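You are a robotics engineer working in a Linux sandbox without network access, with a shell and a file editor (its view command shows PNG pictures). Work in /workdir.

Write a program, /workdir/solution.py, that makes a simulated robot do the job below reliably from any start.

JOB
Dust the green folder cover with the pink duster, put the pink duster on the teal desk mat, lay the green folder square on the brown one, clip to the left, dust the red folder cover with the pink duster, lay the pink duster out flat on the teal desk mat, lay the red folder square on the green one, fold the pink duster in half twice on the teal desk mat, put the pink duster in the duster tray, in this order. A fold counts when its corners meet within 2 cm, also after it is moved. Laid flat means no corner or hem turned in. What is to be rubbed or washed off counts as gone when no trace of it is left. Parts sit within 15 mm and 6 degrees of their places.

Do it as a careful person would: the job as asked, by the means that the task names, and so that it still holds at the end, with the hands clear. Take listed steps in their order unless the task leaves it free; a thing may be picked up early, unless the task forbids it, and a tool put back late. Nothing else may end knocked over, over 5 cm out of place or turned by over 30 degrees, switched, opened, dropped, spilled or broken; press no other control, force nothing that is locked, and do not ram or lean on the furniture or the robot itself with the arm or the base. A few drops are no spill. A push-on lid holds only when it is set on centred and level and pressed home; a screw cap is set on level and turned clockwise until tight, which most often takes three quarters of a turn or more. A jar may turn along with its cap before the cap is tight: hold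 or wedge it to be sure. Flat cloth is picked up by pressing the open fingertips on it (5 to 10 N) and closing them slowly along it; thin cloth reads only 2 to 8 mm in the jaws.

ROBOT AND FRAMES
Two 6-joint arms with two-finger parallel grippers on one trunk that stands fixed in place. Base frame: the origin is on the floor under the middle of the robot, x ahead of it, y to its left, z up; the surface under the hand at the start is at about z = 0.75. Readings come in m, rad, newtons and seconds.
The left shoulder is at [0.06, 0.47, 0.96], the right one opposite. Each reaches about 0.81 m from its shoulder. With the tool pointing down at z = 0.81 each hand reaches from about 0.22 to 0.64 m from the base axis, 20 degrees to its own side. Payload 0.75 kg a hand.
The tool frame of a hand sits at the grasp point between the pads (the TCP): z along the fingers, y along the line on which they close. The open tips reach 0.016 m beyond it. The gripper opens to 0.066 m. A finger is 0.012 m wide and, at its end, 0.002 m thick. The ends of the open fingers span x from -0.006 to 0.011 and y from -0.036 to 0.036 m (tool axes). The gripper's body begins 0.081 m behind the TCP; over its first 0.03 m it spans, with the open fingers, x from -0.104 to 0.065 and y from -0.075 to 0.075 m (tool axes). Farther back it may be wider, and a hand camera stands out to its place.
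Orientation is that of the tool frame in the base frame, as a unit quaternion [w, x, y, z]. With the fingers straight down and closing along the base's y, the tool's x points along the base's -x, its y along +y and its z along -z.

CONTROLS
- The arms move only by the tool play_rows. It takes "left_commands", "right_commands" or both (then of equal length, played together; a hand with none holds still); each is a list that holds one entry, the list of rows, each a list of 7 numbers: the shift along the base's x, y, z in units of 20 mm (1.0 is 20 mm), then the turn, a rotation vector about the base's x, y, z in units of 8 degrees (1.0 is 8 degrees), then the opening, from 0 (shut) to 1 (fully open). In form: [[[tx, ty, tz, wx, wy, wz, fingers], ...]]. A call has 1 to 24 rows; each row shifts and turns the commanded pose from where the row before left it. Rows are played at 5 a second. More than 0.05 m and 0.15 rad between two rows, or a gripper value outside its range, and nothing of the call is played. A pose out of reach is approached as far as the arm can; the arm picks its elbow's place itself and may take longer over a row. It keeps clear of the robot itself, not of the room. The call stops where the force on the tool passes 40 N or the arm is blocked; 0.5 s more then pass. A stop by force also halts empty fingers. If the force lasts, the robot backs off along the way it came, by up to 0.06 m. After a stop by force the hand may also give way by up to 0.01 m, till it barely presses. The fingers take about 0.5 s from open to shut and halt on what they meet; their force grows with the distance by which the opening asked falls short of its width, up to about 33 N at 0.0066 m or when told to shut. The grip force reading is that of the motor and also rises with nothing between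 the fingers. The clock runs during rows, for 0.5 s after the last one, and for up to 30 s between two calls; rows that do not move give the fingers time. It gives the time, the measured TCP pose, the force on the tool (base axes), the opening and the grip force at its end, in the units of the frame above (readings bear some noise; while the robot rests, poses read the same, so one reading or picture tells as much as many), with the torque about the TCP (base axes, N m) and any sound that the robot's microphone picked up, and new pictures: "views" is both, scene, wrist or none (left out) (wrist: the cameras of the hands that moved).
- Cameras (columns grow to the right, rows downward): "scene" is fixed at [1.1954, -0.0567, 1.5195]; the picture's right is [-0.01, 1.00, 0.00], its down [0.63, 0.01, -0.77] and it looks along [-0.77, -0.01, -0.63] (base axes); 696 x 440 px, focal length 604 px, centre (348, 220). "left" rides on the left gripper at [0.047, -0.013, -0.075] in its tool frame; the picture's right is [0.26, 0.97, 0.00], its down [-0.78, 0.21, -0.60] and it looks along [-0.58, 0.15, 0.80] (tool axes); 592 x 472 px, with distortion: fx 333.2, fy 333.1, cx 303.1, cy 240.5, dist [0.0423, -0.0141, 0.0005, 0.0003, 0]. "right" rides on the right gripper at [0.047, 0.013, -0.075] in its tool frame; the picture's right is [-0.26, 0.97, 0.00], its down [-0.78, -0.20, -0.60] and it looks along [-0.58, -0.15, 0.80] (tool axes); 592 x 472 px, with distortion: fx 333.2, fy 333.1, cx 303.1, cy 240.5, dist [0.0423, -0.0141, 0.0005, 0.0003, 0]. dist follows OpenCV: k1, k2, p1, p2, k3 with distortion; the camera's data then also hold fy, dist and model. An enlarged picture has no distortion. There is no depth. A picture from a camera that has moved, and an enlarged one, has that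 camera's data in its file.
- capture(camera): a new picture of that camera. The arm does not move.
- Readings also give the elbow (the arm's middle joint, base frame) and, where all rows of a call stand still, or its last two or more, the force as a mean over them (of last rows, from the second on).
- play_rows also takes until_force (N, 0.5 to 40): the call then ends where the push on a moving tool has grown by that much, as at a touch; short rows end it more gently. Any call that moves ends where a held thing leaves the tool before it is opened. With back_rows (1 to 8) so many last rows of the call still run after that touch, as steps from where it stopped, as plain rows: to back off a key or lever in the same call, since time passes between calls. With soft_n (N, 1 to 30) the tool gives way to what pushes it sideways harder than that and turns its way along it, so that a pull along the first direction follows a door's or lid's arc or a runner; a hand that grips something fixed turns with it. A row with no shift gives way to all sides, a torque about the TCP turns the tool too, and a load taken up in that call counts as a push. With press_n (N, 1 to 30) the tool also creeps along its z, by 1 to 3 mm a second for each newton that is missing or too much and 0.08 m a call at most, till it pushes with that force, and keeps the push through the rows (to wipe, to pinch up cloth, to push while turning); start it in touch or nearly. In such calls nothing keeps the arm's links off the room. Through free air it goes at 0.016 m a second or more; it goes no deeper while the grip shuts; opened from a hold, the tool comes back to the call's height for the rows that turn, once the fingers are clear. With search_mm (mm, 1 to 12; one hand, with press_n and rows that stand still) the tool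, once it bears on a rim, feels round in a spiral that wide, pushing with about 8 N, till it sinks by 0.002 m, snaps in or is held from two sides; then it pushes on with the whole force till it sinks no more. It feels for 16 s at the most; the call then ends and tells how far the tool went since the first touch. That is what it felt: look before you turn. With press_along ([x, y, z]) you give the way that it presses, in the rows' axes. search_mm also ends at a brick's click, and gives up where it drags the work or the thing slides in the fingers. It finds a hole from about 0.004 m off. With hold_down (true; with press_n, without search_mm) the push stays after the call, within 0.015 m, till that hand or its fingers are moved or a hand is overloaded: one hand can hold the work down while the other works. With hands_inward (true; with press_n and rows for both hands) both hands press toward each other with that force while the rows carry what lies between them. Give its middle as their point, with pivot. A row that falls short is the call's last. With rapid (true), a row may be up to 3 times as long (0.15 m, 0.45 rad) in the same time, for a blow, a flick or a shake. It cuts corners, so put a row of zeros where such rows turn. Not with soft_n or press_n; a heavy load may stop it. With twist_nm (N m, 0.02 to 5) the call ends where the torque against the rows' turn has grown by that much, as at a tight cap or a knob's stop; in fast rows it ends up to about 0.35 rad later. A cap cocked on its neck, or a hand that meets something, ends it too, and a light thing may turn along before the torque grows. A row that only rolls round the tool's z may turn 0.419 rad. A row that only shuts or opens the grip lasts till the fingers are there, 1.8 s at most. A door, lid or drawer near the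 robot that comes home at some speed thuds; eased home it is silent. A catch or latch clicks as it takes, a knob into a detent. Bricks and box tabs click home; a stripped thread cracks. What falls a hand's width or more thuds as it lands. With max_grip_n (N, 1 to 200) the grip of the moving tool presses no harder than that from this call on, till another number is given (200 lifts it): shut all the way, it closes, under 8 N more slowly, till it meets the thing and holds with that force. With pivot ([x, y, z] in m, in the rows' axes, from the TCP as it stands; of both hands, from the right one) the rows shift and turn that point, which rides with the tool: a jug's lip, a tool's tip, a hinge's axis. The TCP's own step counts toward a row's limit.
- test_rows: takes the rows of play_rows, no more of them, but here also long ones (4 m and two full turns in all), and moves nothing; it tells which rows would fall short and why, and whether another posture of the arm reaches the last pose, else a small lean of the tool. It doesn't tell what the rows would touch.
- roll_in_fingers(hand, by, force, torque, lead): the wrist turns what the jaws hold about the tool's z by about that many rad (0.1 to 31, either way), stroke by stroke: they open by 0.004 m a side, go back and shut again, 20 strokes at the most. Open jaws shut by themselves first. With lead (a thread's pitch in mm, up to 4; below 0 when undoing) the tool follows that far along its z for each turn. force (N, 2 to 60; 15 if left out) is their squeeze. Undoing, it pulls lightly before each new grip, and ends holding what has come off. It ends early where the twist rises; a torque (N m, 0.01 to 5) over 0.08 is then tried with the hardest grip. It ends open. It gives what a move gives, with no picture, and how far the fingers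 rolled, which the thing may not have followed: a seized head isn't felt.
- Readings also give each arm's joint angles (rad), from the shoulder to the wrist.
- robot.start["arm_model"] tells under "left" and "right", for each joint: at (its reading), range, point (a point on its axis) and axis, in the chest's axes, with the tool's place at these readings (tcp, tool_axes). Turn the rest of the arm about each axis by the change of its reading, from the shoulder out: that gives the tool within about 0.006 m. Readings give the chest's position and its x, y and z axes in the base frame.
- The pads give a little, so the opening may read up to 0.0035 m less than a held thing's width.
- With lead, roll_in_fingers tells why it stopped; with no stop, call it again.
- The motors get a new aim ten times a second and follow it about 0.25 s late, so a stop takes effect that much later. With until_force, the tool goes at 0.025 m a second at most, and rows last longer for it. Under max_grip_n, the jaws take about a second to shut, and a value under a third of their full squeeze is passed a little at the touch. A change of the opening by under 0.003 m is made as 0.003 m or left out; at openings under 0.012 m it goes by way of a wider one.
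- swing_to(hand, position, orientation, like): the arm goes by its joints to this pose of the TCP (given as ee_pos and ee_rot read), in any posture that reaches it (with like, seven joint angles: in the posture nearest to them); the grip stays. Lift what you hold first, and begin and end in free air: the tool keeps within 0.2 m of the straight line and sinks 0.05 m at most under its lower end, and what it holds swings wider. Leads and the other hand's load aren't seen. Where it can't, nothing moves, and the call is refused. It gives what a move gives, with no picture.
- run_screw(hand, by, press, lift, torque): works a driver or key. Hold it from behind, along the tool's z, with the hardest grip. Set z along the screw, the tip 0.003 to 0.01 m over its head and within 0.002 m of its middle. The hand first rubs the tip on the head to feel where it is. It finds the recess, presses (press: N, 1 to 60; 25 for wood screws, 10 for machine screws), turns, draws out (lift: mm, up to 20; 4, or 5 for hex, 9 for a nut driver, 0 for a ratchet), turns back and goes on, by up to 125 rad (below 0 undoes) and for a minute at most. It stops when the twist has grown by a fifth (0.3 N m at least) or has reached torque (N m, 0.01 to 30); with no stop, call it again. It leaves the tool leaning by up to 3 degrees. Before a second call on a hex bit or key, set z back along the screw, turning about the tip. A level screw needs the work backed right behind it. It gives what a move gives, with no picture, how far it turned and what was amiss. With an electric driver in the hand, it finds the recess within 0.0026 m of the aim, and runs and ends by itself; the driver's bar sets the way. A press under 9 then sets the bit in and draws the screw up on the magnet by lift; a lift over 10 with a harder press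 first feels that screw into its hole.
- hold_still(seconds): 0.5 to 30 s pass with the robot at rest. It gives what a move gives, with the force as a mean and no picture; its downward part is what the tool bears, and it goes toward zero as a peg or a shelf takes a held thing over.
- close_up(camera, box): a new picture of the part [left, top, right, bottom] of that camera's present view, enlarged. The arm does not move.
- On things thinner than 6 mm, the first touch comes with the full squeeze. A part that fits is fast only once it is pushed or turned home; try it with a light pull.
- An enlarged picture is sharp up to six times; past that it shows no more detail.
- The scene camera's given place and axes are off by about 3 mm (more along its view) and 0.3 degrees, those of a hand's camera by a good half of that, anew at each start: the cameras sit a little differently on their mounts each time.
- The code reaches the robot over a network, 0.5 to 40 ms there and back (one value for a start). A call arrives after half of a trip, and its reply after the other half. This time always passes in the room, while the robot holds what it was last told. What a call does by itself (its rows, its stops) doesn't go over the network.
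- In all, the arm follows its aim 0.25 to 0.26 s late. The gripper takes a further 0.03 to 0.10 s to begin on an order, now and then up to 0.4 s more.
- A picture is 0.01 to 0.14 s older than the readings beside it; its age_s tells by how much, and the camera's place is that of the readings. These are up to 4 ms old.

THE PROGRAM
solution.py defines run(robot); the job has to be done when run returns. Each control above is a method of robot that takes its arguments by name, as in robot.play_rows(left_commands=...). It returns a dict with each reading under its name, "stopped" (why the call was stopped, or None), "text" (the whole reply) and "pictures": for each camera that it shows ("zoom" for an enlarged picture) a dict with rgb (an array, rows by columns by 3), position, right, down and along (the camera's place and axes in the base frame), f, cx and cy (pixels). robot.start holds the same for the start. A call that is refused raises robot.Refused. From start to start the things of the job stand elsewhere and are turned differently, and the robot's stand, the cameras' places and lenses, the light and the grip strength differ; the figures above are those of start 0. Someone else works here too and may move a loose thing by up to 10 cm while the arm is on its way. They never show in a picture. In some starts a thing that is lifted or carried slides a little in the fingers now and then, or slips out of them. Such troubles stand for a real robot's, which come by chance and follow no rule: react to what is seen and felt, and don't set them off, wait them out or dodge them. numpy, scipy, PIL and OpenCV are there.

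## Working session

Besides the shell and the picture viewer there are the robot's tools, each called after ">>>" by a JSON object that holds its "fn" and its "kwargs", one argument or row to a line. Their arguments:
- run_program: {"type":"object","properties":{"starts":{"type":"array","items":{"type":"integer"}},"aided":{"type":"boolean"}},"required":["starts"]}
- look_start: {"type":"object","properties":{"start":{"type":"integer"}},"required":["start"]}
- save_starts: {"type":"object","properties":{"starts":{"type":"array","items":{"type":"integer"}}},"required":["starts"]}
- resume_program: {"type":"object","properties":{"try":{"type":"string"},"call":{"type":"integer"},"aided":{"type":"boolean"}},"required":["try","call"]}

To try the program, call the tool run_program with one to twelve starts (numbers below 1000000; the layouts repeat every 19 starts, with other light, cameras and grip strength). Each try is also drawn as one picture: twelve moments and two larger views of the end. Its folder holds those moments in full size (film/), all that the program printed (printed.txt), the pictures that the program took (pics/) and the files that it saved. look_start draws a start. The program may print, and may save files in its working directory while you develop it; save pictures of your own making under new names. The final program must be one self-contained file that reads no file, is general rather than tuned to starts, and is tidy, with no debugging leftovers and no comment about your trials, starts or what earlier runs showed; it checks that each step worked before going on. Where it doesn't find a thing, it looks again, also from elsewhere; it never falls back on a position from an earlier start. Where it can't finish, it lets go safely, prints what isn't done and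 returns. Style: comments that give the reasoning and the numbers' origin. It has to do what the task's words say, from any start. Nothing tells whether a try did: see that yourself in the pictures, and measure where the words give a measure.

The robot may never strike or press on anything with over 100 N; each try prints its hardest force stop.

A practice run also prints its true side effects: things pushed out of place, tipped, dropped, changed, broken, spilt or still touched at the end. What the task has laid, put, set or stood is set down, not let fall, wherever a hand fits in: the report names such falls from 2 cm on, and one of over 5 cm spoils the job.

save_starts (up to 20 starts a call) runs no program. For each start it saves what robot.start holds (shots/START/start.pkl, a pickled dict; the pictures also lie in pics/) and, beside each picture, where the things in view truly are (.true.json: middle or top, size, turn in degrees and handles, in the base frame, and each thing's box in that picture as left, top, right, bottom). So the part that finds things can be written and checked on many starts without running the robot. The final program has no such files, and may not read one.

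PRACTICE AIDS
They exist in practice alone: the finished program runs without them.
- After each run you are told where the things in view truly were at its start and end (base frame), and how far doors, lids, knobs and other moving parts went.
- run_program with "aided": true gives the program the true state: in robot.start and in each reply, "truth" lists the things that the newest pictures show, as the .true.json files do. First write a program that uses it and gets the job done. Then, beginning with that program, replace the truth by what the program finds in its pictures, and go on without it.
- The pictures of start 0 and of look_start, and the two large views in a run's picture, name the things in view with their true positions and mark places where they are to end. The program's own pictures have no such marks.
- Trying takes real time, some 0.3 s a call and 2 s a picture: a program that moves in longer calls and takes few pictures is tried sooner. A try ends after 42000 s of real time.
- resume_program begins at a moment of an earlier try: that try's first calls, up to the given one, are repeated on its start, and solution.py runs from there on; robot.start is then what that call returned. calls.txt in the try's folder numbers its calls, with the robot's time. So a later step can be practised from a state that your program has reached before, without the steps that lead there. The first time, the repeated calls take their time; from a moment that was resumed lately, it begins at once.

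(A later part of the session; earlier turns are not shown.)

```bash
cd /workdir && cat dev/m_see.py dev/m_dbg.py
```

```text
# ----------------------------------------------------------------------------- seeing

# Sizes (length along x, width along y) and heights of the things of the job, in m.
TABLE_TOP, MAT_TOP, CLOTH_TOP = 0.750, 0.754, 0.759
MAT_SIZE, FOLDER_SIZE, TRAY_SIZE = (0.33, 0.37), (0.365, 0.233), (0.29, 0.225)
FOLDER_THICKNESS, TAB, TRAY_TOP = 0.014, 0.011, 0.785
DESK = (0.12, 0.90, -0.90, 0.55)        # the part of the desk that is searched: x and y ranges


class Pose:
    """Where a flat thing lies: its middle, at the height of its top, and its turn about z."""

    def __init__(self, x, y, z, yaw):
        self.middle, self.yaw = vec(x, y, z), yaw
        self.axes = turn(Z, yaw)
        self.ahead, self.left = self.axes[:, 0], self.axes[:, 1]

    def at(self, ahead, left, up=0.0):
        return self.middle + self.axes @ vec(ahead, left, up)

    def local(self, point):
        return (point - self.middle) @ self.axes

    def moved(self, x, y, yaw=0.0, z=0.0):
        return Pose(*(self.middle + vec(x, y, z)), self.yaw + yaw)


class View:
    """A picture with its camera; tells where points of the base frame lie in it."""

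    def __init__(self, picture):
        self.rgb = np.asarray(picture["rgb"], np.float32)
        self.position = np.array(picture["position"], float)
        self.axes = np.array([picture["right"], picture["down"], picture["along"]], float)
        self.focal = vec(picture["f"], picture.get("fy", picture["f"]))
        self.centre = vec(picture["cx"], picture["cy"])
        self.dist = np.array(picture.get("dist", np.zeros(5)), float)

    def corrected(self, rotation=np.eye(3), about=np.zeros(3), shift=np.zeros(3)):
        """The same picture from a camera turned about a point and shifted."""
        view = copy.copy(self)
        view.position = about + rotation @ (self.position - about) + shift
        view.axes = self.axes @ rotation.T
        return view

    def pixels(self, points):
        local = (np.asarray(points) - self.position) @ self.axes.T
        flat = local[..., :2] / np.maximum(local[..., 2:], 1e-3)
        square = np.minimum((flat**2).sum(-1, keepdims=True), 2.5)
        # The tangential terms shift a point by under half a pixel and are left out.
        return flat * (1 + self.dist[0] * square + self.dist[1] * square**2) * self.focal + self.centre - 0.5

    def sample(self, image, points):
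        """Values of a picture-sized array at the points; NaN outside the picture."""
        uv = self.pixels(points)
        return ndimage.map_coordinates(image, [uv[..., 1], uv[..., 0]], order=1, cval=np.nan, output=np.float32)

    def box(self, points, margin=6):
        uv = self.pixels(points)
        size = self.rgb.shape[1::-1]
        low = np.clip(uv.min(0) - margin, 0, np.subtract(size, 40))
        high = np.clip(uv.max(0) + margin, low + 40, size)
        return [int(v) for v in (*low, *high)]


def ramp(value, low, high):
    return np.clip((value - low) / (high - low), 0, 1)


def likeness(view, colour):
    """How much each pixel has the colour, 0 to 1. Ratios of channels stand up to exposure, and the
    limits lie midway between the things' own ratios, which leaves room for a colour cast."""
    r, g, b = np.moveaxis(cv2.GaussianBlur(view.rgb, (0, 0), 0.8) + 8, -1, 0)
    green_red, green_blue = np.log(g / r), np.log(g / b)
    if colour == "teal":
        return ramp(green_red, 0.15, 0.40) * ramp(green_blue, 0.42, 0.28)
    if colour == "green":
        return ramp(green_red, 0.20, 0.45) * ramp(green_blue, 0.24, 0.36)
    if colour == "red":
        return ramp(-green_red, 0.60, 0.80) * ramp(green_blue, 0.45, 0.30) * ramp(r, 45, 70)
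    if colour == "brown":
        return ramp(-green_red, 0.12, 0.25) * ramp(green_blue, 0.20, 0.40) * ramp(r, 75, 100)
    return ramp(np.minimum(np.minimum(r, g), b), 65, 105) * ramp(green_red, 0.30, 0.18) * ramp(green_blue, 0.40, 0.28)


class Plan:
    """A level grid in the base frame, to look at a picture from above."""

    def __init__(self, pose, x0, x1, y0, y1, cell):
        self.cell = cell
        ahead, left = np.meshgrid(np.arange(x0, x1, cell), np.arange(y0, y1, cell), indexing="ij")
        self.local = np.stack([ahead, left, np.zeros_like(left)], -1)
        self.points = pose.middle + self.local @ pose.axes.T

    @classmethod
    def of_desk(cls, height, cell=0.004):
        return cls(Pose(0, 0, height, 0), *DESK, cell)


def largest_patch(mask):
    labels, count = ndimage.label(mask)
    return labels == 1 + np.bincount(labels.ravel())[1:].argmax() if count else mask


def outline(corners, spacing=0.008):
    """Points along a counter-clockwise polygon, with their outward normals."""
    corners = np.array([(*corner, 0.0) for corner in corners])
    points, normals = [], []
    for a, b in zip(corners, np.roll(corners, -1, 0)):
        count = max(1, int(np.linalg.norm(b - a) / spacing))
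        points += [a + (b - a) * (i + 0.5) / count for i in range(count)]
        normals += [np.cross(unit(b - a), Z)] * count
    return np.array(points), np.array(normals)


def rectangle(length, width):
    return [(length / 2, -width / 2), (length / 2, width / 2), (-length / 2, width / 2), (-length / 2, -width / 2)]


MAT_OUTLINE = outline(rectangle(*MAT_SIZE))
TRAY_OUTLINE = outline(rectangle(*TRAY_SIZE))
FOLDER_OUTLINE = outline(rectangle(*FOLDER_SIZE)[:3] + [
    (-FOLDER_SIZE[0] / 2, -FOLDER_SIZE[1] / 2 - TAB), (-0.008, -FOLDER_SIZE[1] / 2 - TAB), (0.002, -FOLDER_SIZE[1] / 2)])


def edge_contrast(view, image, pose, shape, gap, thickness=0.0):
    """Mean of inside less outside along a thing's silhouette; it peaks at the thing's true pose.
    On sides that face the camera the silhouette runs along the thing's foot."""
    points, normals = pose.middle + shape[0] @ pose.axes.T, shape[1] @ pose.axes.T
    points = points - thickness * Z * (((view.position - points) * normals).sum(1, keepdims=True) > 0)
    offsets = gap * vec(0.2, 0.6, 1.0)[:, None, None] * normals
    values = view.sample(image, np.array([points - offsets, points + offsets]))
    return np.nan_to_num(values[0] - values[1]).mean()


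def climb(score, start, steps, gaps):
    """Maximise score(parameters, gap) by pattern search; the steps shrink with the gap."""
    best = np.array(start, float)
    for gap in gaps:
        value = score(best, gap)
        for scale in (0.6, 0.3, 0.12):
            for _ in range(25):
                moves = np.diag(steps) * gap * scale
                trials = np.r_[best + moves, best - moves]
                values = np.array([score(trial, gap) for trial in trials])
                # Moving along all rising axes at once gets along ridges that no single axis follows.
                slope = values[:len(best)] - values[len(best):]
                joint = best + slope / (np.abs(slope).max() + 1e-12) @ moves
                trials, values = np.r_[trials, [joint]], np.r_[values, score(joint, gap)]
                if values.max() <= value + 1e-6:
                    break
                best, value = trials[values.argmax()], values.max()
    return best, value


def fit_pose(view, image, guess, shape, thickness, gaps=(0.016, 0.008, 0.004)):
    def score(change, gap):
        return edge_contrast(view, image, guess.moved(*change), shape, gap, thickness)

    change, value = climb(score, np.zeros(3), (1, 1, 6), gaps)
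    return guess.moved(*change), value


def search_pose(view, image, height, size, shape, thickness, turns=range(-45, 46, 3)):
    """Try the thing's outline all over the desk, then refine the best places."""
    plan = Plan.of_desk(height - thickness / 2)
    seen = view.sample(image, plan.points)
    known, seen = np.isfinite(seen).astype(np.float32), np.nan_to_num(seen)
    found = []
    for yaw in np.radians(turns):
        window = Plan(Pose(0, 0, 0, -yaw), -0.24, 0.2401, -0.24, 0.2401, plan.cell).points
        outside = np.maximum(np.abs(window[..., 0]) - size[0] / 2, np.abs(window[..., 1]) - size[1] / 2)
        kernel = np.where(np.abs(outside) < 0.018, -np.sign(outside), 0).astype(np.float32)
        match = cv2.filter2D(seen - 0.5 * known, -1, kernel, borderType=cv2.BORDER_CONSTANT)
        found.append((match.max(), Pose(*plan.points.reshape(-1, 3)[match.argmax(), :2], height, yaw)))
    found.sort(key=lambda entry: -entry[0])
    return max((fit_pose(view, image, pose, shape, thickness) for _, pose in found[:3]), key=lambda entry: entry[1])


# The open fingers as the right hand's camera sees them (pixels); the left hand's are their mirror image.
FINGERS = ([(0, 285), (190, 192), (205, 225), (155, 472), (0, 472)], [(405, 128), (606, 135), (606, 472), (580, 472), (405, 170)])


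def without_fingers(image, side):
    mask = np.zeros(image.shape, np.uint8)
    for finger in map(np.array, FINGERS):
        cv2.fillPoly(mask, [(finger if side == RIGHT else (606, 0) + finger * (-1, 1)).astype(np.int32)], 1)
    return np.where(cv2.dilate(mask, np.ones((25, 25), np.uint8)), np.nan, image)


def find_edges(view, image, points, normals, reach):
    """For each outline point, the pixel along its normal where the image falls off most steeply."""
    uv = view.pixels(points)
    along = view.pixels(points + 0.001 * np.cross(Z, normals)) - uv
    across = along[:, ::-1] * (1, -1) / (np.linalg.norm(along, axis=1, keepdims=True) + 1e-12)
    across *= np.sign((across * (view.pixels(points + 0.001 * normals) - uv)).sum(1, keepdims=True))
    steps = np.arange(-reach - 3, reach + 4.0)
    line = uv[:, None] + steps[None, :, None] * across[:, None]
    profile = ndimage.map_coordinates(image, [line[..., 1], line[..., 0]], order=1, cval=np.nan)
    fall = np.nan_to_num(sum(profile[:, i:i - 6] - profile[:, 6 - i:len(steps) - i] for i in range(3))) / 3
    steps = steps[3:-3]
    best = (fall - 0.002 * np.abs(steps)).argmax(1)
    found = (fall[np.arange(len(best)), best] > 0.45) & ((points - view.position) @ view.axes[2] > 0.03)
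    weight = np.where(np.abs(steps - steps[best][:, None]) <= 2, np.maximum(fall - 0.3, 0), 0)
    offset = (weight * steps).sum(1) / (weight.sum(1) + 1e-9)
    return found, (uv + offset[:, None] * across)[found], across[found]


def fit_camera(view, image, pose, shape, tcp, doubt):
    """Shift and turn of a hand that bring a known outline onto the edges in its picture, and the number of
    edge points that agree. doubt is how far off (m, rad) the hand may be; it settles what the edges leave open."""
    points, normals = pose.middle + shape[0] @ pose.axes.T, shape[1] @ pose.axes.T
    doubt, change = np.repeat(doubt, 3), np.zeros(6)

    def moved(change):
        return view.corrected(turn(change[3:], 1), tcp, change[:3])

    for reach in (45, 30, 16, 8, 5, 4):
        found, edges, across = find_edges(moved(change), image, points, normals, reach)

        def misfit(change):
            return np.r_[((moved(change).pixels(points[found]) - edges) * across).sum(1) / 2, change / doubt]

        fit = optimize.least_squares(misfit, change, loss="soft_l1" if reach > 10 else "cauchy", x_scale=doubt)
        change = fit.x
    return turn(change[3:], 1), change[:3], int((np.abs(fit.fun[:-6]) < 0.5).sum())


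import time, pickle, sys
np.set_printoptions(precision=4,suppress=True,linewidth=200)
LOG=[]; T0=time.time(); LAST={}
def note(*a):
    with open('trace.txt','a') as f: print(*a,file=f)
def mm(v): return np.round(np.asarray(v)*1000).astype(int).tolist()
def trace(h,l,options):
    s=h.side; LAST.update(l)
    LOG.append((s,h.aim,h.aim_rot,{k:v for k,v in l.items() if k!='pictures'},options)); pickle.dump(LOG,open('log.pkl','wb'))
    f=sys._getframe(2)
    while f.f_code.co_name in('to','by','play','steer','travel','go'): f=f.f_back
    extra=(l['stopped'] or '')[:90]+' '.join(x[:110] for x in l['text'].split('\n') if 'reach' in x or 'sound' in x or 'heard' in x)
    note(f"{f.f_code.co_name[:10]}:{f.f_lineno} t={l['time_s']:.1f} {s[0]} {mm(h.tip)} e={mm(h.tip-h.aim)} ln={np.degrees(np.arccos(np.clip(-h.rot[2,2],-1,1))):.0f} F={np.round(h.force).astype(int).tolist()} w={h.width*1000:.1f} g={l[s+'_grasp_force']:.0f} {extra}".replace(', ',' '))
def zoom(robot,c,r=.15):
    if 'cam' not in LAST: LAST['cam']=robot.start['pictures']['scene'] if 'scene' in robot.start.get('pictures',{}) else robot.capture(camera='scene')['pictures']['scene']
    p=LAST['cam']
    d=np.array(c)-p['position']; a=d@p['along']; u=p['cx']+p['f']*(d@p['right'])/a; v=p['cy']+p['f']*(d@p['down'])/a; k=p['f']*r/a
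    return robot.close_up(camera='scene',box=[int(max(0,u-k)),int(max(0,v-k*.63)),int(min(696,u+k)),int(min(440,v+k*.63))])
def truth(reply,name):
    return [t for t in reply['truth'] if t['name']==name and 'centre' in t][0]
KEYS={(444,249):0,(444,271):1,(463,272):2,(436,216):3,(386,151):4,(399,188):5,(411,171):6,(458,252):7,(439,227):8,(451,164):9,(385,102):10,(504,257):11,(481,257):12,(499,256):13,(402,167):14,(439,226):15,(424,273):16,(491,262):17,(459,271):18}
```

```bash
cd /workdir && cat dev/m_job.py dev/x1.py
```

```text
# ----------------------------------------------------------------------------- the desk

class Desk:
    """Finds the rigid things of the job with the scene camera."""

    SHAPES = {"teal": (MAT_SIZE, MAT_OUTLINE, 0.004), "pale": (TRAY_SIZE, TRAY_OUTLINE, 0.035)}

    def __init__(self, robot):
        self.robot = robot
        self.whole = View(robot.start["pictures"]["scene"])

    def look(self):
        self.whole = View(self.robot.capture(camera="scene")["pictures"]["scene"])
        return self.whole

    def look_at(self, pose, half=0.22):
        corners = [pose.at(u, v) for u in (-half, half) for v in (-half, half)]
        return View(self.robot.close_up(camera="scene", box=self.whole.box(corners))["pictures"]["zoom"])

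    def find(self, colour, height, near=None):
        """The pose of the thing of that colour whose top is at that height. It is sought where it is
        expected, if anywhere, and all over the desk if its outline is not there."""
        size, shape, thickness = self.SHAPES.get(colour, (FOLDER_SIZE, FOLDER_OUTLINE, FOLDER_THICKNESS))
        for attempt in range(3):
            if near is None or attempt:
                view = self.look()
                near, _ = search_pose(view, likeness(view, colour), height, size, shape, thickness)
            view = self.look_at(near)
            guess = Pose(*near.middle[:2], height, near.yaw)
            pose, contrast = fit_pose(view, likeness(view, colour), guess, shape, thickness)
            note("## find", colour, mm(pose.middle), round(np.degrees(pose.yaw), 1), round(contrast, 2))
            if contrast > 0.15:
                return pose
        raise Failed(f"the {colour} thing was not found")


# ----------------------------------------------------------------------------- handling

def level(v):
    return unit(v * vec(1, 1, 0))


def azimuth(v):
    return np.degrees(np.arctan2(v[1], v[0]))


def at_height(point, z):
    return vec(point[0], point[1], z)


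DUSTER_LENGTH, DUSTER_WIDTH = 0.270, 0.297      # along and across its stripes
INSET = 0.020                                   # the corners are held this far in from the side hems
SPAN = DUSTER_WIDTH - 2 * INSET
BITE = 0.023                                    # how much of a single hem goes into the jaws
GRIP_FORCE = 28


class Bite:
    """A pinch at an edge of the duster: one finger stands on the mat outside the edge, the other on the
    cloth. Closing turns the edge up between the jaws, which then hold it by its faces."""

    def __init__(self, hand, edge, inward, yaw, depth, gap, lean):
        self.hand, self.inward, self.opening = hand, inward, depth + gap
        half_rise = self.opening / 2 * np.sin(np.radians(lean))
        self.tip = at_height(edge + inward * (depth - self.opening / 2), MAT_TOP + half_rise + 0.001)
        rot = pointing(yaw, lean, azimuth(inward))
        # Any further lean that the reach needs is about the closing line, so that both tips stay down.
        self.rot = hand.within_reach(self.tip + 0.02 * Z, rot, rot[:, 1], 0.013)
        if self.rot[2, 2] > -0.8:
            self.rot = hand.within_reach(self.tip, hand.within_reach(self.tip, rot, margin=-0.01), rot[:, 1], 0.01)


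class Job:
    def __init__(self, robot):
        self.robot, self.desk = robot, Desk(robot)
        self.left, self.right = self.hands = Hand(robot, LEFT), Hand(robot, RIGHT)
        self.held = {}          # for each hand that holds the duster, its orientation when it took hold

    def park(self, *hands):
        """Take empty hands up and out of the camera's and each other's way."""
        paths = [hand.path() for hand in hands or self.hands]
        for path in paths:
            path.to(at_height(path.tip, max(path.tip[2], 0.90)))
            path.to(vec(0.30, 0.40 if path.side == LEFT else -0.40, 1.02), pointing(-45 if path.side == LEFT else 45), JAW)
        play(*paths)

    def find_mat(self):
        self.mat = self.desk.find("teal", MAT_TOP, getattr(self, "mat", None))

    def calibrate(self, hand):
        """Correct the hand's readings by where its camera sees the mat's outline."""
        view = hand.view()
        doubt = (0.002, 0.015) if hand.calibrated else (0.004, 0.06)
        image = without_fingers(likeness(view, "teal"), hand.side)
        rotation, shift, support = fit_camera(view, image, self.mat, MAT_OUTLINE, hand.tcp, doubt)
        note("# cal", hand.side, support, mm(shift), np.degrees(Rotation.from_matrix(rotation).as_rotvec()).round(1))
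        if support >= 25:
            hand.correct(rotation, shift)
            hand.calibrated = True

    # -- the duster

    def pinch(self, plan, press, follow=0.0):
        """Carry out the bites that plan() gives and lift a little. follow is how far the hand moves inward
        as it closes, in half openings: at 1 the inner finger stays put and drags no layer along."""
        bites = plan()
        play(*[b.hand.path().to(b.tip + 0.15 * Z, b.rot, JAW).to(b.tip + 0.11 * Z, b.rot, step=0.02) for b in bites], views="wrist")
        for bite in bites:
            self.calibrate(bite.hand)
        bites = plan()
        play(*[b.hand.path().to(b.tip + 0.05 * Z, b.rot, b.opening, step=0.025) for b in bites])
        steer(*[(b.hand, b.tip + 0.022 * Z, b.rot) for b in bites])
        steer(*[(b.hand, b.tip + 0.003 * Z, b.rot) for b in bites], step=0.008)
        self.log("down", bites)
        paths = [b.hand.path().to(rows=4).by(b.inward * follow * b.opening / 2, grip=0, rows=4).to(rows=3) for b in bites]
        play(*paths, press_n=press, press_along=[0, 0, -1], max_grip_n=GRIP_FORCE)
        self.log("shut", bites)
        for bite in bites:
            # The push has left the aim about 8 mm under the tips, wherever it was before.
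            bite.hand.aim = at_height(bite.hand.aim, bite.hand.tip[2] - 0.008)
            self.held[bite.hand] = bite.rot
        play(*[b.hand.path().to(b.hand.tip + 0.045 * Z + 0.012 * b.inward, step=0.015) for b in bites], views="wrist")
        self.log("lifted", bites)
        return bites

    def put_back(self, bites):
        for bite in bites:
            bite.hand.holding = False
        steer(*[(b.hand, at_height(b.hand.tip - 0.012 * b.inward, b.tip[2] + 0.010), b.rot) for b in bites])
        self.let_go([b.hand for b in bites], -bites[0].inward, bites[0].opening)

    def let_go(self, hands, outward, opening):
        """Open so that the inner finger stays put and the turned-up edge falls flat, then rise."""
        for hand in hands:
            hand.holding = False
        play(*[hand.path().by(outward * opening / 2, grip=opening, rows=4).by(0.09 * Z, step=0.025) for hand in hands])

    def take_near_corners(self):
        """Take the spread duster by its two near corners, one in each hand."""
        hands = list(self.hands)
        for attempt in range(4):
            def plan():
                corners = self.corners("flat")
                left = level(corners[0] - corners[1])
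                ahead = np.cross(left, Z)
                return [Bite(hand, corner - side * INSET * left, ahead, azimuth(ahead) - side * 90, BITE + 0.003 * attempt, 0.009, 9)
                        for hand, corner, side in ((self.left, corners[0], 1), (self.right, corners[1], -1)) if hand in hands]

            self.pinch(plan, 6 + attempt)
            hands = [hand for hand in hands if hand.width < EMPTY]
            if not hands:
                self.left.holding = self.right.holding = True
                return
        raise Failed("the duster's corners could not be picked up")

    def hem_ends(self, ahead, left):
        """The hands' places for the held hem to lie taut, its middle at that place on the mat."""
        return [(hand, self.mat.at(ahead, left + side * (SPAN / 2 + 0.002), 0.003), turn(Z, self.mat.yaw) @ turn(Z, -self.held_yaw(hand)) @ self.held[hand])
                for hand, side in ((self.left, 1), (self.right, -1))]

    def held_yaw(self, hand):
        closing = self.held[hand][:, 1]
        return np.arctan(closing[1] / closing[0])

    def drape(self, ends, ahead, length, drag):
        """Lay down what hangs that far below the hands: its free end lands first, and the hands come back
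        and down on an arc that keeps it taut and drags it a little, so that no hem stays turned under."""
        travel(ends, [ahead * (length + drag + 0.012) + Z * (length + 0.05)], 0.04)
        self.log("hang")
        arc = [(1.0, 1.0), (0.46, 0.69), (0.18, 0.37), (0.04, 0.145)]
        travel(ends, [ahead * (length + drag + 0.012) + Z * (length + 0.025)]
               + [ahead * (out * length + 0.012) + Z * up * length for out, up in arc])
        steer(*[(hand, tip + 0.008 * Z, rot) for hand, tip, rot in ends])

    def lay_flat(self):
        ends = self.hem_ends(-0.145 + BITE, 0.0)
        self.drape(ends, self.mat.ahead, DUSTER_LENGTH - BITE, 0.02)
        self.let_go(self.hands, -self.mat.ahead, BITE + 0.009)
        self.park()
        self.log("laid")

    # -- dusting

    def wiping_pose(self, cover, u, v, up=0.0):
        """The left hand on the cover, and the right one holding the other corner up out of its way."""
        tip = cover.at(u, v, up)
        trailing = tip + 0.212 * level(SHOULDER[RIGHT] - tip) + 0.07 * Z
        trailing[0] = max(trailing[0], 0.24)
        return tip, trailing

    def wipe(self, cover, route):
        left_rot, right_rot = pointing(-90), pointing(90, 35, 60)

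        def go(stations, lag, step):
            paths = [hand.path() for hand in self.hands]
            for station in stations:
                tip, trailing = self.wiping_pose(cover, *station)
                in_step((paths[0], tip + lag, left_rot), (paths[1], trailing, right_rot), step=step)
            play(*paths)

        travel([(hand, at_height(hand.tip, 1.08), hand.aim_rot) for hand in self.hands], [0 * Z], 0.04)
        go([(-0.10, 0.03, 0.26), (-0.10, 0.03, 0.20), (0.0, 0.03, 0.06), (0.03, 0.03, 0.025)], 0 * Z, 0.04)
        lag = (self.left.aim - self.left.tip) * Z
        go([(0.05, 0.03, self.p("wz"))], lag, 0.012)
        for first in range(0, len(route), 4):
            # Each station is given twice: the pause lets the trailing arm get right into the corner.
            go([(u, v, self.p("wz")) for u, v in route[first:first + 4] for _ in range(2)], lag, MAX_SHIFT)
            self.log("wiped", at=cover)
        travel([(hand, hand.aim, hand.aim_rot) for hand in self.hands], [0.10 * Z], 0.03)
        travel(self.hem_ends(-0.06, -0.02), [0.33 * Z], 0.04)

    def dust(self, colour, height):
        self.find_mat()
        cover = self.desk.find(colour, height)
        self.take_near_corners()
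        lanes = np.linspace(0.072, -0.076, 6)
        serpentine = [(u * (-1) ** i, v) for i, v in enumerate(lanes) for u in (0.148, -0.148)]
        border = [(0.148, -0.076), (-0.148, -0.076), (-0.148, 0.072), (0.148, 0.072)]
        for route in (serpentine, border + border[:1] + border[::-1])[:self.p("passes")]:
            self.wipe(cover, route)
            cover = self.desk.find(colour, height, cover)

    # -- folders

    SLOPE, SKEW, FOLDER_BITE = np.radians(35), np.radians(25), 0.033

    def tab_grip(self, folder, raised):
        """Tip, orientation and snug opening of the right hand on the tab of a folder that is raised by that
        angle about its spine. The hand slopes so that its body clears the desk, and is skewed for reach."""
        slope = turn(folder.ahead, -self.SLOPE)
        spine = folder.at(-0.055, FOLDER_SIZE[1] / 2, -FOLDER_THICKNESS)
        edge = spine + turn(folder.ahead, -raised) @ (Z * FOLDER_THICKNESS / 2 - folder.left * (FOLDER_SIZE[1] + TAB))
        wedge = self.FOLDER_BITE * np.tan(self.SLOPE - raised)
        tip = edge + slope @ (self.FOLDER_BITE * (folder.left + np.tan(self.SKEW) * folder.ahead) + Z * wedge / 2)
        return tip, slope @ folder.axes @ turn(Z, -self.SKEW) @ pointing(0, 90, 90), FOLDER_THICKNESS + wedge

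    def push(self, hand, point, direction, distance, rot, opening):
        """Push a thing's edge at that point horizontally by that distance, with the fingertips."""
        start = point - direction * 0.022
        play(hand.path().to(start + 0.09 * Z, rot, opening).to(start + 0.035 * Z, rot, step=0.025))
        steer((hand, start + 0.012 * Z, rot))
        steer((hand, start, rot))
        for share in (0.0, 0.6, 1.0):
            steer((hand, point + direction * (share * distance - 0.007), rot), step=0.010)
        play(hand.path().by(-direction * 0.03, step=0.015).by(0.09 * Z))

    def pick_folder(self, folder):
        hand = self.right
        tip, rot, snug = self.tab_grip(folder, 0)
        back = -rot[:, 2]
        play(hand.path().to(tip + 0.10 * back + 0.07 * Z, rot, snug + 0.022).to(tip + 0.10 * back, rot, step=0.025), views="wrist")
        steer((hand, tip + 0.06 * back, rot), step=0.015)
        steer((hand, tip + 0.02 * back, rot), step=0.012)
        steer((hand, tip, rot), step=0.010)
        self.log("tab", at=folder)
        path, lag = hand.path().to(grip=snug, rows=2), hand.aim - hand.tip
        for raised in np.linspace(0, self.SLOPE, 8)[1:]:
            tip, rot, snug = self.tab_grip(folder, raised)
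            path.to(tip + lag + 0.010 * Z, rot, snug - 0.004, step=0.015)
        play(path.to(grip=0).to(rows=2), max_grip_n=33)
        self.log("raised", at=folder)
        if not 0.009 < hand.width < 0.020:
            raise Failed("the folder is not in the jaws")
        hand.holding = True
        play(hand.path().by(0.05 * Z, step=0.02))

    def put_folder(self, place):
        """Set the spine down first, then lower the tab, which ends overhanging, with the lower finger free."""
        hand = self.right
        tip, rot, snug = self.tab_grip(place, self.SLOPE)
        play(hand.path().to(at_height(tip, max(hand.aim[2], tip[2] + 0.06)), rot, step=0.03))
        self.log("carried", at=place)
        steer((hand, tip + 0.025 * Z, rot), step=0.015)
        steer((hand, tip + 0.002 * Z, rot), step=0.008)
        hand.holding = False
        path, lag = hand.path(), hand.aim - hand.tip
        for raised in np.linspace(self.SLOPE, 0, 8)[1:]:
            tip, rot, snug = self.tab_grip(place, raised)
            path.to(tip + lag, rot, snug + 0.006, step=0.012)
        play(path)
        steer((hand, tip + 0.004 * rot[:, 1] * np.sign(rot[2, 1]), rot))
        self.log("lowered", at=place)
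        play(hand.path().to(grip=snug + 0.020, rows=2).by(-0.06 * place.left, step=0.012).by(0.10 * Z - 0.02 * place.left))
        self.park(hand)

    def square(self, colour, place):
        """Push the folder by its edges until it lies on its place."""
        folder = place.moved(*(-0.03 * place.left[:2]))
        for attempt in range(6):
            folder = self.desk.find(colour, place.middle[2], folder)
            self.log("square", at=place)
            ahead, left, _ = folder.local(place.middle)
            twist = place.yaw - folder.yaw
            if max(abs(ahead), abs(left)) < 0.006 and abs(twist) < np.radians(2.5):
                return
            if abs(ahead) > abs(left) + 0.12 * abs(twist):
                direction = np.sign(ahead) * folder.ahead
                point, distance = folder.middle - direction * FOLDER_SIZE[0] / 2, abs(ahead)
                rot, opening = pointing(np.degrees(folder.yaw), 10, 180) if ahead > 0 else pointing(np.degrees(folder.yaw)), JAW
            else:
                # A push off the middle turns the folder; 0.027 m2 is its gyration about the pushed edge.
                station = np.clip(0.027 * twist / (left or 1e-6), -0.15, 0.15)
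                station = 0.016 if -0.025 < station < 0.016 else station
                distance = left + station * twist
                direction = np.sign(distance) * folder.left
                tab = TAB if station < 0 < distance else 0.0
                point, distance = folder.at(station, 0) - direction * (FOLDER_SIZE[1] / 2 + tab), abs(distance)
                rot, opening = pointing(np.degrees(folder.yaw) + 90), 0.0
            self.push(self.right, point - 0.014 * Z, direction, distance, rot, opening)
            self.park(self.right)
        raise Failed(f"the {colour} folder does not lie square")

    def stack(self, colour, height, onto, onto_height):
        folder = self.desk.find(colour, height)
        if colour == "red":
            # Its tab lies flush with the tray's wall: slide it out until a finger fits underneath.
            self.push(self.left, folder.at(0, FOLDER_SIZE[1] / 2, -0.007), -folder.left, 0.042, pointing(np.degrees(folder.yaw) - 90), JAW)
            self.park(self.left)
            folder = self.desk.find(colour, height, folder.moved(*(-0.04 * folder.left[:2])))
        under = self.desk.find(onto, onto_height)
        place = under.moved(0, 0, z=FOLDER_THICKNESS)
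        self.pick_folder(folder)
        self.put_folder(place.moved(*(-0.032 * place.left[:2])))
        self.square(colour, place)

    # -- folding

    def first_fold(self, left):
        """Hang the duster from its near hem, lay its free half down going outward, and come back over it."""
        self.take_near_corners()
        length, ahead = DUSTER_LENGTH - BITE, self.mat.ahead
        ends = self.hem_ends(-0.118, left)

        def go(way, step=0.025):
            travel(ends, [ahead * out + Z * up for out, up in way], step)

        go([(0.02, 0.14), (0.02, length + 0.07), (-0.04, length + 0.06)], 0.035)
        go([(-0.04, length + 0.025), (0, length), (0.54 * length, 0.72 * length), (0.78 * length, 0.44 * length), (0.82 * length, 0.32 * length)])
        self.log("flipped", wrist=True)
        go([(0.55 * length, 0.4 * length), (BITE + 0.04, 0.075), (BITE + 0.008, 0.045)])
        self.log("over", wrist=True)
        corners = self.corners("bottom")
        across = level(corners[3] - corners[2])
        middle = (corners[3] + corners[2]) / 2 + np.cross(across, Z) * (BITE - 0.011) + across * self.p("pre")
        goals = [(hand, at_height(middle + side * across * (SPAN - self.p("slack")) / 2, MAT_TOP + 0.013), rot)
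                 for (hand, _, rot), side in zip(ends, (1, -1))]
        steer(*[(hand, tip + 0.012 * Z, rot) for hand, tip, rot in goals])
        steer(*goals, step=0.008, views="wrist")
        self.log("placed")
        self.let_go(self.hands, -ahead, BITE + 0.009)
        self.park()
        self.log("fold1")

    def second_fold(self):
        """Take the strip's left end, both layers, and lay it on the right end."""
        hand, depth, middle = self.right, self.p("d2"), self.p("e2")

        def plan():
            corners = self.corners("strip")
            across = level(corners[0] + corners[3] - corners[1] - corners[2])
            ahead = np.cross(across, Z)
            edge = (corners[0] + corners[3]) / 2 + ahead * middle
            edge = edge + across * max(0, (corners[3] - corners[0]) @ across / 2)
            return [Bite(hand, edge, -across, azimuth(ahead), depth, 0.006, self.p("lean2"))]

        for attempt in range(4):
            bite, = self.pinch(plan, 7, self.p("follow2"))
            if hand.width > 0.0036:
                break
            self.put_back([bite])
        else:
            raise Failed("the folded duster's end could not be picked up")
        hand.holding = True
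        across = -bite.inward
        ahead = np.cross(across, Z)
        rot = turn(ahead, np.radians(self.p("lean2") + self.p("turn2"))) @ bite.rot
        drag = np.clip(-0.20 - self.mat.middle[1], -0.10, 0.06) + 0.085
        halfway = turn(ahead, np.radians(self.p("lean2") + 12)) @ bite.rot
        play(hand.path().to(bite.tip + across * (drag - 0.05) + 0.13 * Z, halfway, step=0.025))
        self.log("dragged")
        corners = self.corners("end")
        end = at_height((corners[1] + corners[2]) / 2 + ahead * middle + across * depth, MAT_TOP)
        travel([(hand, end, rot)], [across * 0.10 + 0.135 * Z, across * 0.035 + 0.10 * Z, across * 0.012 + 0.06 * Z])
        self.log("over", wrist=True)
        corners = self.corners("end")
        end = at_height((corners[1] + corners[2]) / 2 + ahead * middle + across * (depth - 0.010), MAT_TOP + 0.024)
        steer((hand, end + 0.012 * Z, rot))
        steer((hand, end, rot), step=0.008, views="wrist")
        self.log("placed", [Goal(hand, end)])
        self.let_go([hand], -across, depth + 0.012)
        self.park(hand)
        self.log("fold2")

    def into_tray(self):
        hand, depth = self.left, self.p("d4")
        tray = self.find_tray()

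        def plan():
            spine, across = self.spine()
            return [Bite(hand, spine, -across, azimuth(np.cross(across, Z)), depth, 0.008, self.p("lean4"))]

        for attempt in range(4):
            bite, = self.pinch(plan, self.p("press4"), self.p("follow4"))
            if hand.width > 0.006:
                break
            self.put_back([bite])
        else:
            raise Failed("the folded duster could not be picked up")
        hand.holding = True
        play(hand.path().by(0.04 * bite.inward + 0.06 * Z, step=0.02).by(0.10 * Z + 0.01 * bite.inward, step=0.025))
        self.log("up")
        # The tray is roomier along its length, so the duster is turned to lie that way.
        rot = turn(Z, tray.yaw - np.radians(azimuth(-bite.inward))) @ bite.rot
        ends = [(hand, at_height(tray.at(0.045, 0), TABLE_TOP + 0.016), rot)]
        self.here = tray
        self.drape(ends, -tray.ahead, 0.150 - depth, 0.015)
        self.log("draped")
        self.let_go([hand], tray.ahead, bite.opening)
        self.park(hand)
        self.log("end")


from collections import namedtuple
import traceback
Goal=namedtuple('Goal','hand tip')
class Aided(Job):
    here=None
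    def p(s,k): return s.P[k]
    def truth(s,at=None,half=.22):
        at=at or s.here or s.mat
        return s.robot.close_up(camera='scene',box=s.desk.whole.box([at.at(u,v,w) for u in(-half,half) for v in(-half,half) for w in(0,.06)]))['truth']
    def log(s,tag,bites=(),at=None,wrist=False):
        if wrist:
            for h in s.hands:
                if h.holding: h.view()
        for b in bites: note('# off',tag,b.hand.side,mm(b.hand.tip-b.tip),'w',round(b.hand.width*1000,1))
        if tag=='down' and s.P.get('quick',1) and len(bites)>1: return
        for t in s.truth(at):
            if at is None and t['name']=='pink duster' and 'own_corners' in t:
                s.o=np.array(t['own_corners']); note('##',tag,str(mm(s.o)).replace(', ',' '),t['lies_open'],t['top_z'])
            elif at is not None and 'yaw' in t and ('folder' in t['name'] or 'tray' in t['name']) and np.linalg.norm(np.array(t['centre'])[:2]-at.middle[:2])<.15:
                note('##',tag,t['name'][:5],mm(t['centre']),t['yaw']+90,t['tilt'])
    def corners(s,kind):
        if kind not in('bottom',) and not(kind=='end'): s.log('look')
        return s.o
    def spine(s):
        v=s.desk.look_at(s.mat); o=s.o; across=s.mat.left; m=o.mean(0)
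        line=m+s.mat.ahead*s.p('e4')+np.arange(.08,.22,.001)[:,None]*across; line[:,2]=.768
        teal=np.nan_to_num(v.sample(likeness(v,'teal'),line))
        if not hasattr(s,'sp'): s.sp=line[np.argmax(teal>.5)] if (teal>.5).any() else line[70]; note('## spine',mm(s.sp-m))
        return s.sp,across
    def find_tray(s):
        try: s.desk.find('pale',TRAY_TOP)
        except Failed: pass
        t=[t for t in s.truth(s.tray0) if t['name']=='duster tray'][0]; note('## tray',t['centre'],t['yaw']+90)
        return Pose(*t['centre'][:2],TRAY_TOP,np.radians(t['yaw']+90))
    def jog(s):
        h=s.left; tray=s.here
        for d in (tray.ahead,tray.left):
            o=s.o; a=o@d; other=tray.left if abs(d@tray.ahead)>.5 else tray.ahead
            if a.max()-a.min()<.007: continue
            p=d*a.min()+other*((o@other).max()+.008); p[2]=.757
            if abs(tray.local(p-d*.025)[1])>.098 or abs(tray.local(p-d*.025)[0])>.13: note('## nojog'); continue
            s.push(h,p,d,a.max()-a.min()+.002,pointing(azimuth(d)%180-180+(0 if 1 else 90)),0.0); s.log('jog')
def run(robot):
    j=Aided(robot); g=truth(robot.start,'green folder'); k=KEYS[(round(g['centre'][0]*1000),round(g['centre'][1]*1000))]
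    j.tray0=Pose(*g['centre'],0)
    j.P=dict(wz=0,passes=2,pre=-.010,slack=0,d2=.028,e2=.065,lean2=8,follow2=1,turn2=25,d4=.042,e4=.065,lean4=14,press4=6,follow4=1)
    j.P.update({0:{},1:dict(passes=0,lean2=5,turn2=40,lean4=20,follow4=0),2:dict(wz=.003,lean2=11,e2=.05,d4=.05,lean4=10),
      3:dict(passes=0,slack=.012,pre=-.004,follow4=.5,lean4=18),6:dict(passes=0,follow2=1.4,turn2=40,e2=.05,d4=.034,lean4=20),
      8:dict(wz=-.003,slack=.012,pre=-.004,turn2=15,follow4=0),9:dict(passes=0,lean2=5,d2=.022,e2=.04,d4=.05,lean4=18,e4=.05),
      10:dict(passes=1,turn2=40,lean4=18),11:dict(passes=1,lean2=11,follow2=.5,d4=.034),13:dict(passes=0,lean2=5,turn2=40,press4=4,lean4=24)}[k])
    def step(f,*a):
        note('### ',f.__name__,a)
        try: f(*a); return True
        except Exception as e:
            note(traceback.format_exc()); print(f.__name__,repr(e)[:90])
            for h in j.hands: h.holding=False
            play(*[h.path().to(grip=JAW) for h in j.hands]); j.park()
    j.park(); j.find_mat()
    if not j.P['passes']:
        play(*[h.path().to(j.mat.at(-.13,s*.13,.15),pointing(-s*90),JAW).by(-.04*Z,step=.02) for h,s in zip(j.hands,(1,-1))],views='wrist')
        for h in j.hands: j.calibrate(h)
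        j.park()
    if j.P['passes'] and step(j.dust,'green',.813): step(j.lay_flat)
    step(j.stack,'green',.813,'brown',.778)
    if j.P['passes'] and step(j.dust,'red',.799): step(j.lay_flat)
    step(j.stack,'red',.799,'green',.792)
    j.find_mat()
    step(j.first_fold,np.clip(-.125-j.mat.middle[1],-.04,.03)) and step(j.second_fold) and step(j.into_tray) and step(j.jog)
```

```bash
cd /workdir && cat dev/lib.py dev/sheet.py dev/cov.py dev/rel2.py dev/fake.py dev/tv1.py; ls runs; ls runs/012_start3 runs/012_start3/pics | head -150; nproc; free -g
```

```text
import pickle,json,glob,sys
for part in ('m_kin','m_move','m_see'): exec(open(f'/workdir/dev/{part}.py').read())
np.set_printoptions(precision=1,suppress=True,linewidth=200)
def loadpic(f):
    p=json.load(open(f[:-4]+'.json')); p['rgb']=cv2.imread(f)[...,::-1].copy(); return p
def start_truth(s):
    seen={}
    for c in ['scene','left','right']:
        for t in json.load(open(f'/workdir/shots/{s}/pics/000_{c}.true.json'))['things']:
            if 'centre' in t: seen[t['name']]=t
    return seen
def tpose(t): return Pose(*t['centre'][:2],t['foot_top_z'][1],np.radians(t['yaw']+90))
def err(p,t): return np.r_[(p.middle-t.middle)[:2]*1000,np.degrees(p.yaw-t.yaw)]
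def draw(im,view,pose,shape,col=(255,255,0)):
    for u,v in view.pixels(pose.middle+shape[0]@pose.axes.T): cv2.circle(im,(int(round(u)),int(round(v))),1,col,-1)
def sheet(ims,cols,f='/workdir/tmp/a.png',k=1):
    ims=[cv2.resize(np.ascontiguousarray(i).astype('u1'),None,fx=k,fy=k,interpolation=cv2.INTER_AREA) for i in ims]
    h=max(i.shape[0] for i in ims); w=max(i.shape[1] for i in ims); W=np.zeros((h*((len(ims)+cols-1)//cols),w*cols,3),'u1')
    for n,i in enumerate(ims): W[n//cols*h:n//cols*h+i.shape[0],n%cols*w:n%cols*w+i.shape[1]]=i if i.ndim==3 else i[...,None]
    cv2.imwrite(f,W[...,::-1])
import sys,glob,os
from PIL import Image, ImageDraw
# usage: sheet.py run pattern cols width [first last]
run=sorted(glob.glob('runs/*'))[-1] if sys.argv[1]=='last' else 'runs/'+sys.argv[1]
fs=sorted(glob.glob(run+'/'+sys.argv[2])); cols=int(sys.argv[3]); w=int(sys.argv[4])
if len(sys.argv)>5:
    sel=sys.argv[5]
    if ':' in sel: fs=fs[slice(*[int(x) if x else None for x in sel.split(':')])]
    else: fs=[fs[int(i)] for i in sel.split(',')]
hh=int(w*440/696); W=Image.new('RGB',(w*cols,hh*((len(fs)+cols-1)//cols)))
for i,f in enumerate(fs):
    im=Image.open(f).convert('RGB'); k=min(w/im.width,hh/im.height); im=im.resize((int(im.width*k),int(im.height*k)),Image.LANCZOS); ImageDraw.Draw(im).text((3,3),os.path.basename(f),fill=(255,255,0))
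    W.paste(im,((i%cols)*w,(i//cols)*hh))
W.save('tmp/a.png'); print(run,len(fs))
# rectified covers: usage cov.py colour RUN:file:x,y,yawdeg ...
exec(open('/workdir/dev/lib.py').read())
def rect(f,pose,cell=.001):
    v=View(loadpic(f)); P=Plan(pose,-.2,.2,-.14,.14,cell)
    return np.nan_to_num(np.stack([v.sample(v.rgb[...,c],P.points) for c in range(3)],-1))
import sys,re,numpy as np
run=sys.argv[1]; tags=sys.argv[2].split(',')
for s in sys.argv[3:]:
    print('==',s); on=False
    for l in open(f'/workdir/runs/{run}_start{s}/trace.txt'):
        if l.startswith('###'):
            on=on or 'first_fold' in l
            if on: print(l.strip()[:30])
        if not on: continue
        m=re.match(r'## (\w+) (\[\[.*\]\]) (\S+)',l)
        if m and m[1] in tags:
            o=np.array([int(x) for x in re.findall(r'-?\d+',m[2])]).reshape(4,3); g=max(np.linalg.norm((a-b)[:2]) for a in o for b in o)
            print(f'  {m[1]:8s} c2={o[2].tolist()} c1-c2={(o[1]-o[2]).tolist()} c3-c2={(o[3]-o[2]).tolist()} c0-c2={(o[0]-o[2]).tolist()} c0-c3={(o[0]-o[3]).tolist()} {g:.0f}'.replace(', ',' '))
        elif l.startswith('# off') and l.split()[2] in tags or l.startswith('## spine'): print('     ',l.strip())
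# dry run of solution.py against a kinematic stand-in, only to catch coding errors and reach problems
import sys,pickle,json,os,glob,numpy as np
from scipy.spatial.transform import Rotation as Ro
sys.path.insert(0,'/workdir'); os.makedirs('/tmp/fake',exist_ok=True); os.chdir('/tmp/fake')
for f in glob.glob('*'): os.remove(f)
class Fake:
    class Refused(Exception): pass
    def __init__(s,n):
        s.start=pickle.load(open(f'/workdir/shots/{n}/start.pkl','rb')); s.start['truth']=sum([json.load(open(f'/workdir/shots/{n}/pics/000_{c}.true.json'))['things'] for c in('scene','left','right')],[])
        s.start['truth']+=[dict(name='duster tray',centre=list(np.array([t for t in s.start['truth'] if t['name']=='green folder' and 'centre' in t][0]['centre'])+[0,.012,0]),yaw=-90,tilt=0)]
        s.r=dict(s.start); s.r.update(stopped=None,text='')
    def play_rows(s,left_commands=None,right_commands=None,**o):
        for h,c in(('left',left_commands),('right',right_commands)):
            if not c: continue
            assert 1<=len(c[0])<=24
            for row in c[0]:
                row=np.array(row); assert np.isfinite(row).all() and np.linalg.norm(row[:3])<=2.5 and np.linalg.norm(row[3:6])*np.radians(8)<=.15
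                s.r[h+'_ee_pos']=list(s.r[h+'_ee_pos']+row[:3]*.02); q=np.array(s.r[h+'_ee_rot'])
                s.r[h+'_ee_rot']=list((Ro.from_rotvec(row[3:6]*np.radians(8))*Ro.from_quat(q[[1,2,3,0]])).as_quat()[[3,0,1,2]]); s.r[h+'_gripper_width']=max(row[6]*.066,.010)
                check(s,h)
        s.r['time_s']+=.5+.2*len((left_commands or right_commands)[0]); return dict(s.r)
    def capture(s,**k): return dict(s.r)
    def hold_still(s,**k): return dict(s.r)
    def close_up(s,**k): return dict(s.r,pictures={'zoom':s.start['pictures'][k['camera']]})
import solution
def check(s,h):
    q=s.r[h+'_ee_rot']; Rm=Ro.from_quat([q[1],q[2],q[3],q[0]]).as_matrix(); p=np.array(s.r[h+'_ee_pos']); j=solution.inverse(h,p,Rm)
    d=np.linalg.norm(p-solution.HAND*Rm[:,2]-solution.SHOULDER[h]); bad=[i for i in range(6) if not solution.JOINT_LOW[i]+.03<j[i]<solution.JOINT_HIGH[i]-.03]
    if d>.597 or bad or abs(j[4])<.2:
        f=sys._getframe(); names=[]
        while f: names.append(f.f_code.co_name); f=f.f_back
        k=(h[0],[n for n in names if hasattr(solution.Job,n) and n!='run'][0],'far' if d>.597 else str(bad)); s.bad.setdefault(k,(np.round(p,2).tolist(),np.round(j,1).tolist()))
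for n in sys.argv[1:]:
    f=Fake(int(n)); f.bad={}; solution.run(f); print(n,'t',round(f.r['time_s'])); [print('   ',k,v) for k,v in f.bad.items()]
exec(open('/workdir/dev/lib.py').read())
import time
ims=[]
for s in [int(a) for a in sys.argv[1:]] or range(19):
    t0=time.time()
    d=pickle.load(open(f'shots/{s}/start.pkl','rb')); v=View(d['pictures']['scene']); T=start_truth(s)
    m,ms=search_pose(v,likeness(v,'teal'),MAT_TOP,MAT_SIZE,MAT_OUTLINE,.004)
    g,gs=search_pose(v,likeness(v,'green'),.813,FOLDER_SIZE,FOLDER_OUTLINE,.014)
    b,bs=search_pose(v,likeness(v,'brown'),.778,FOLDER_SIZE,FOLDER_OUTLINE,.014)
    print(s,'mat',err(m,tpose(T['teal desk mat'])),'%.2f'%ms,'green',err(g,tpose(T['green folder'])),'%.2f'%gs,'brown',b.middle[:2]*1000,'%.1f %.2f'%(np.degrees(b.yaw),bs),'%.1fs'%(time.time()-t0))
    im=np.stack([likeness(v,'brown')*.6+likeness(v,'red'),likeness(v,'green')+likeness(v,'brown')*.3,likeness(v,'teal')],-1)+likeness(v,'pale')[...,None]*.6
    im=(np.clip(im,0,1)*255).astype('u1').copy(); draw(im,v,b,FOLDER_OUTLINE); ims.append(im)
sheet(ims[:20],4,k=.5)
002_start0
003_start0
004_start0
005_start0
005_start2
005_start3
005_start7
006_start0
006_start15
006_start16
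006_start2
006_start3
006_start7
006_start8
007_start0
007_start1
007_start10
007_start13
007_start15
007_start2
007_start3
007_start4
007_start5
007_start6
007_start7
007_start8
008_start0
008_start10
008_start13
008_start2
008_start4
008_start6
009_start0
009_start1
009_start16
009_start2
009_start7
009_start8
010_start0
010_start1
010_start16
010_start2
010_start3
010_start5
010_start6
010_start7
010_start8
010_start9
011_start0
011_start1
011_start10
011_start13
011_start16
011_start2
011_start5
011_start9
012_start0
012_start1
012_start10
012_start11
012_start13
012_start2
012_start3
012_start6
012_start8
012_start9
runs/012_start3:
calls.txt
film
film.png
log.pkl
pics
printed.txt
solution.py
trace.txt

runs/012_start3/pics:
000_left.json
000_left.png
000_right.json
000_right.png
000_scene.json
000_scene.png
002_scene.json
002_scene.png
003_zoom.json
003_zoom.png
004_left.json
004_left.png
004_right.json
004_right.png
007_scene.json
007_scene.png
008_zoom.json
008_zoom.png
009_scene.json
009_scene.png
010_zoom.json
010_zoom.png
011_right.json
011_right.png
016_zoom.json
016_zoom.png
019_zoom.json
019_zoom.png
023_zoom.json
023_zoom.png
029_zoom.json
029_zoom.png
033_zoom.json
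033_zoom.png
034_zoom.json
034_zoom.png
045_zoom.json
045_zoom.png
046_zoom.json
046_zoom.png
047_scene.json
047_scene.png
048_zoom.json
048_zoom.png
059_zoom.json
059_zoom.png
060_scene.json
060_scene.png
061_zoom.json
061_zoom.png
062_right.json
062_right.png
067_zoom.json
067_zoom.png
070_zoom.json
070_zoom.png
074_zoom.json
074_zoom.png
080_zoom.json
080_zoom.png
084_zoom.json
084_zoom.png
085_zoom.json
085_zoom.png
096_zoom.json
096_zoom.png
097_zoom.json
097_zoom.png
098_zoom.json
098_zoom.png
099_zoom.json
099_zoom.png
100_left.json
100_left.png
100_right.json
100_right.png
101_zoom.json
101_zoom.png
108_zoom.json
108_zoom.png
109_left.json
109_left.png
109_right.json
109_right.png
111_zoom.json
111_zoom.png
115_left.json
115_left.png
116_right.json
116_right.png
117_zoom.json
117_zoom.png
119_left.json
119_left.png
120_right.json
120_right.png
121_zoom.json
121_zoom.png
123_left.json
123_left.png
123_right.json
123_right.png
124_zoom.json
124_zoom.png
128_zoom.json
128_zoom.png
129_zoom.json
129_zoom.png
130_right.json
130_right.png
131_zoom.json
131_zoom.png
136_zoom.json
136_zoom.png
138_zoom.json
138_zoom.png
139_right.json
139_right.png
140_zoom.json
140_zoom.png
142_zoom.json
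142_zoom.png
145_right.json
145_right.png
146_zoom.json
146_zoom.png
148_right.json
148_right.png
149_zoom.json
149_zoom.png
152_zoom.json
152_zoom.png
153_scene.json
153_scene.png
154_zoom.json
154_zoom.png
155_zoom.json
155_zoom.png
156_zoom.json
2
               total        used        free      shared  buff/cache   available
Mem:               3           0           3           0           0           3
Swap:              0           0           0
```

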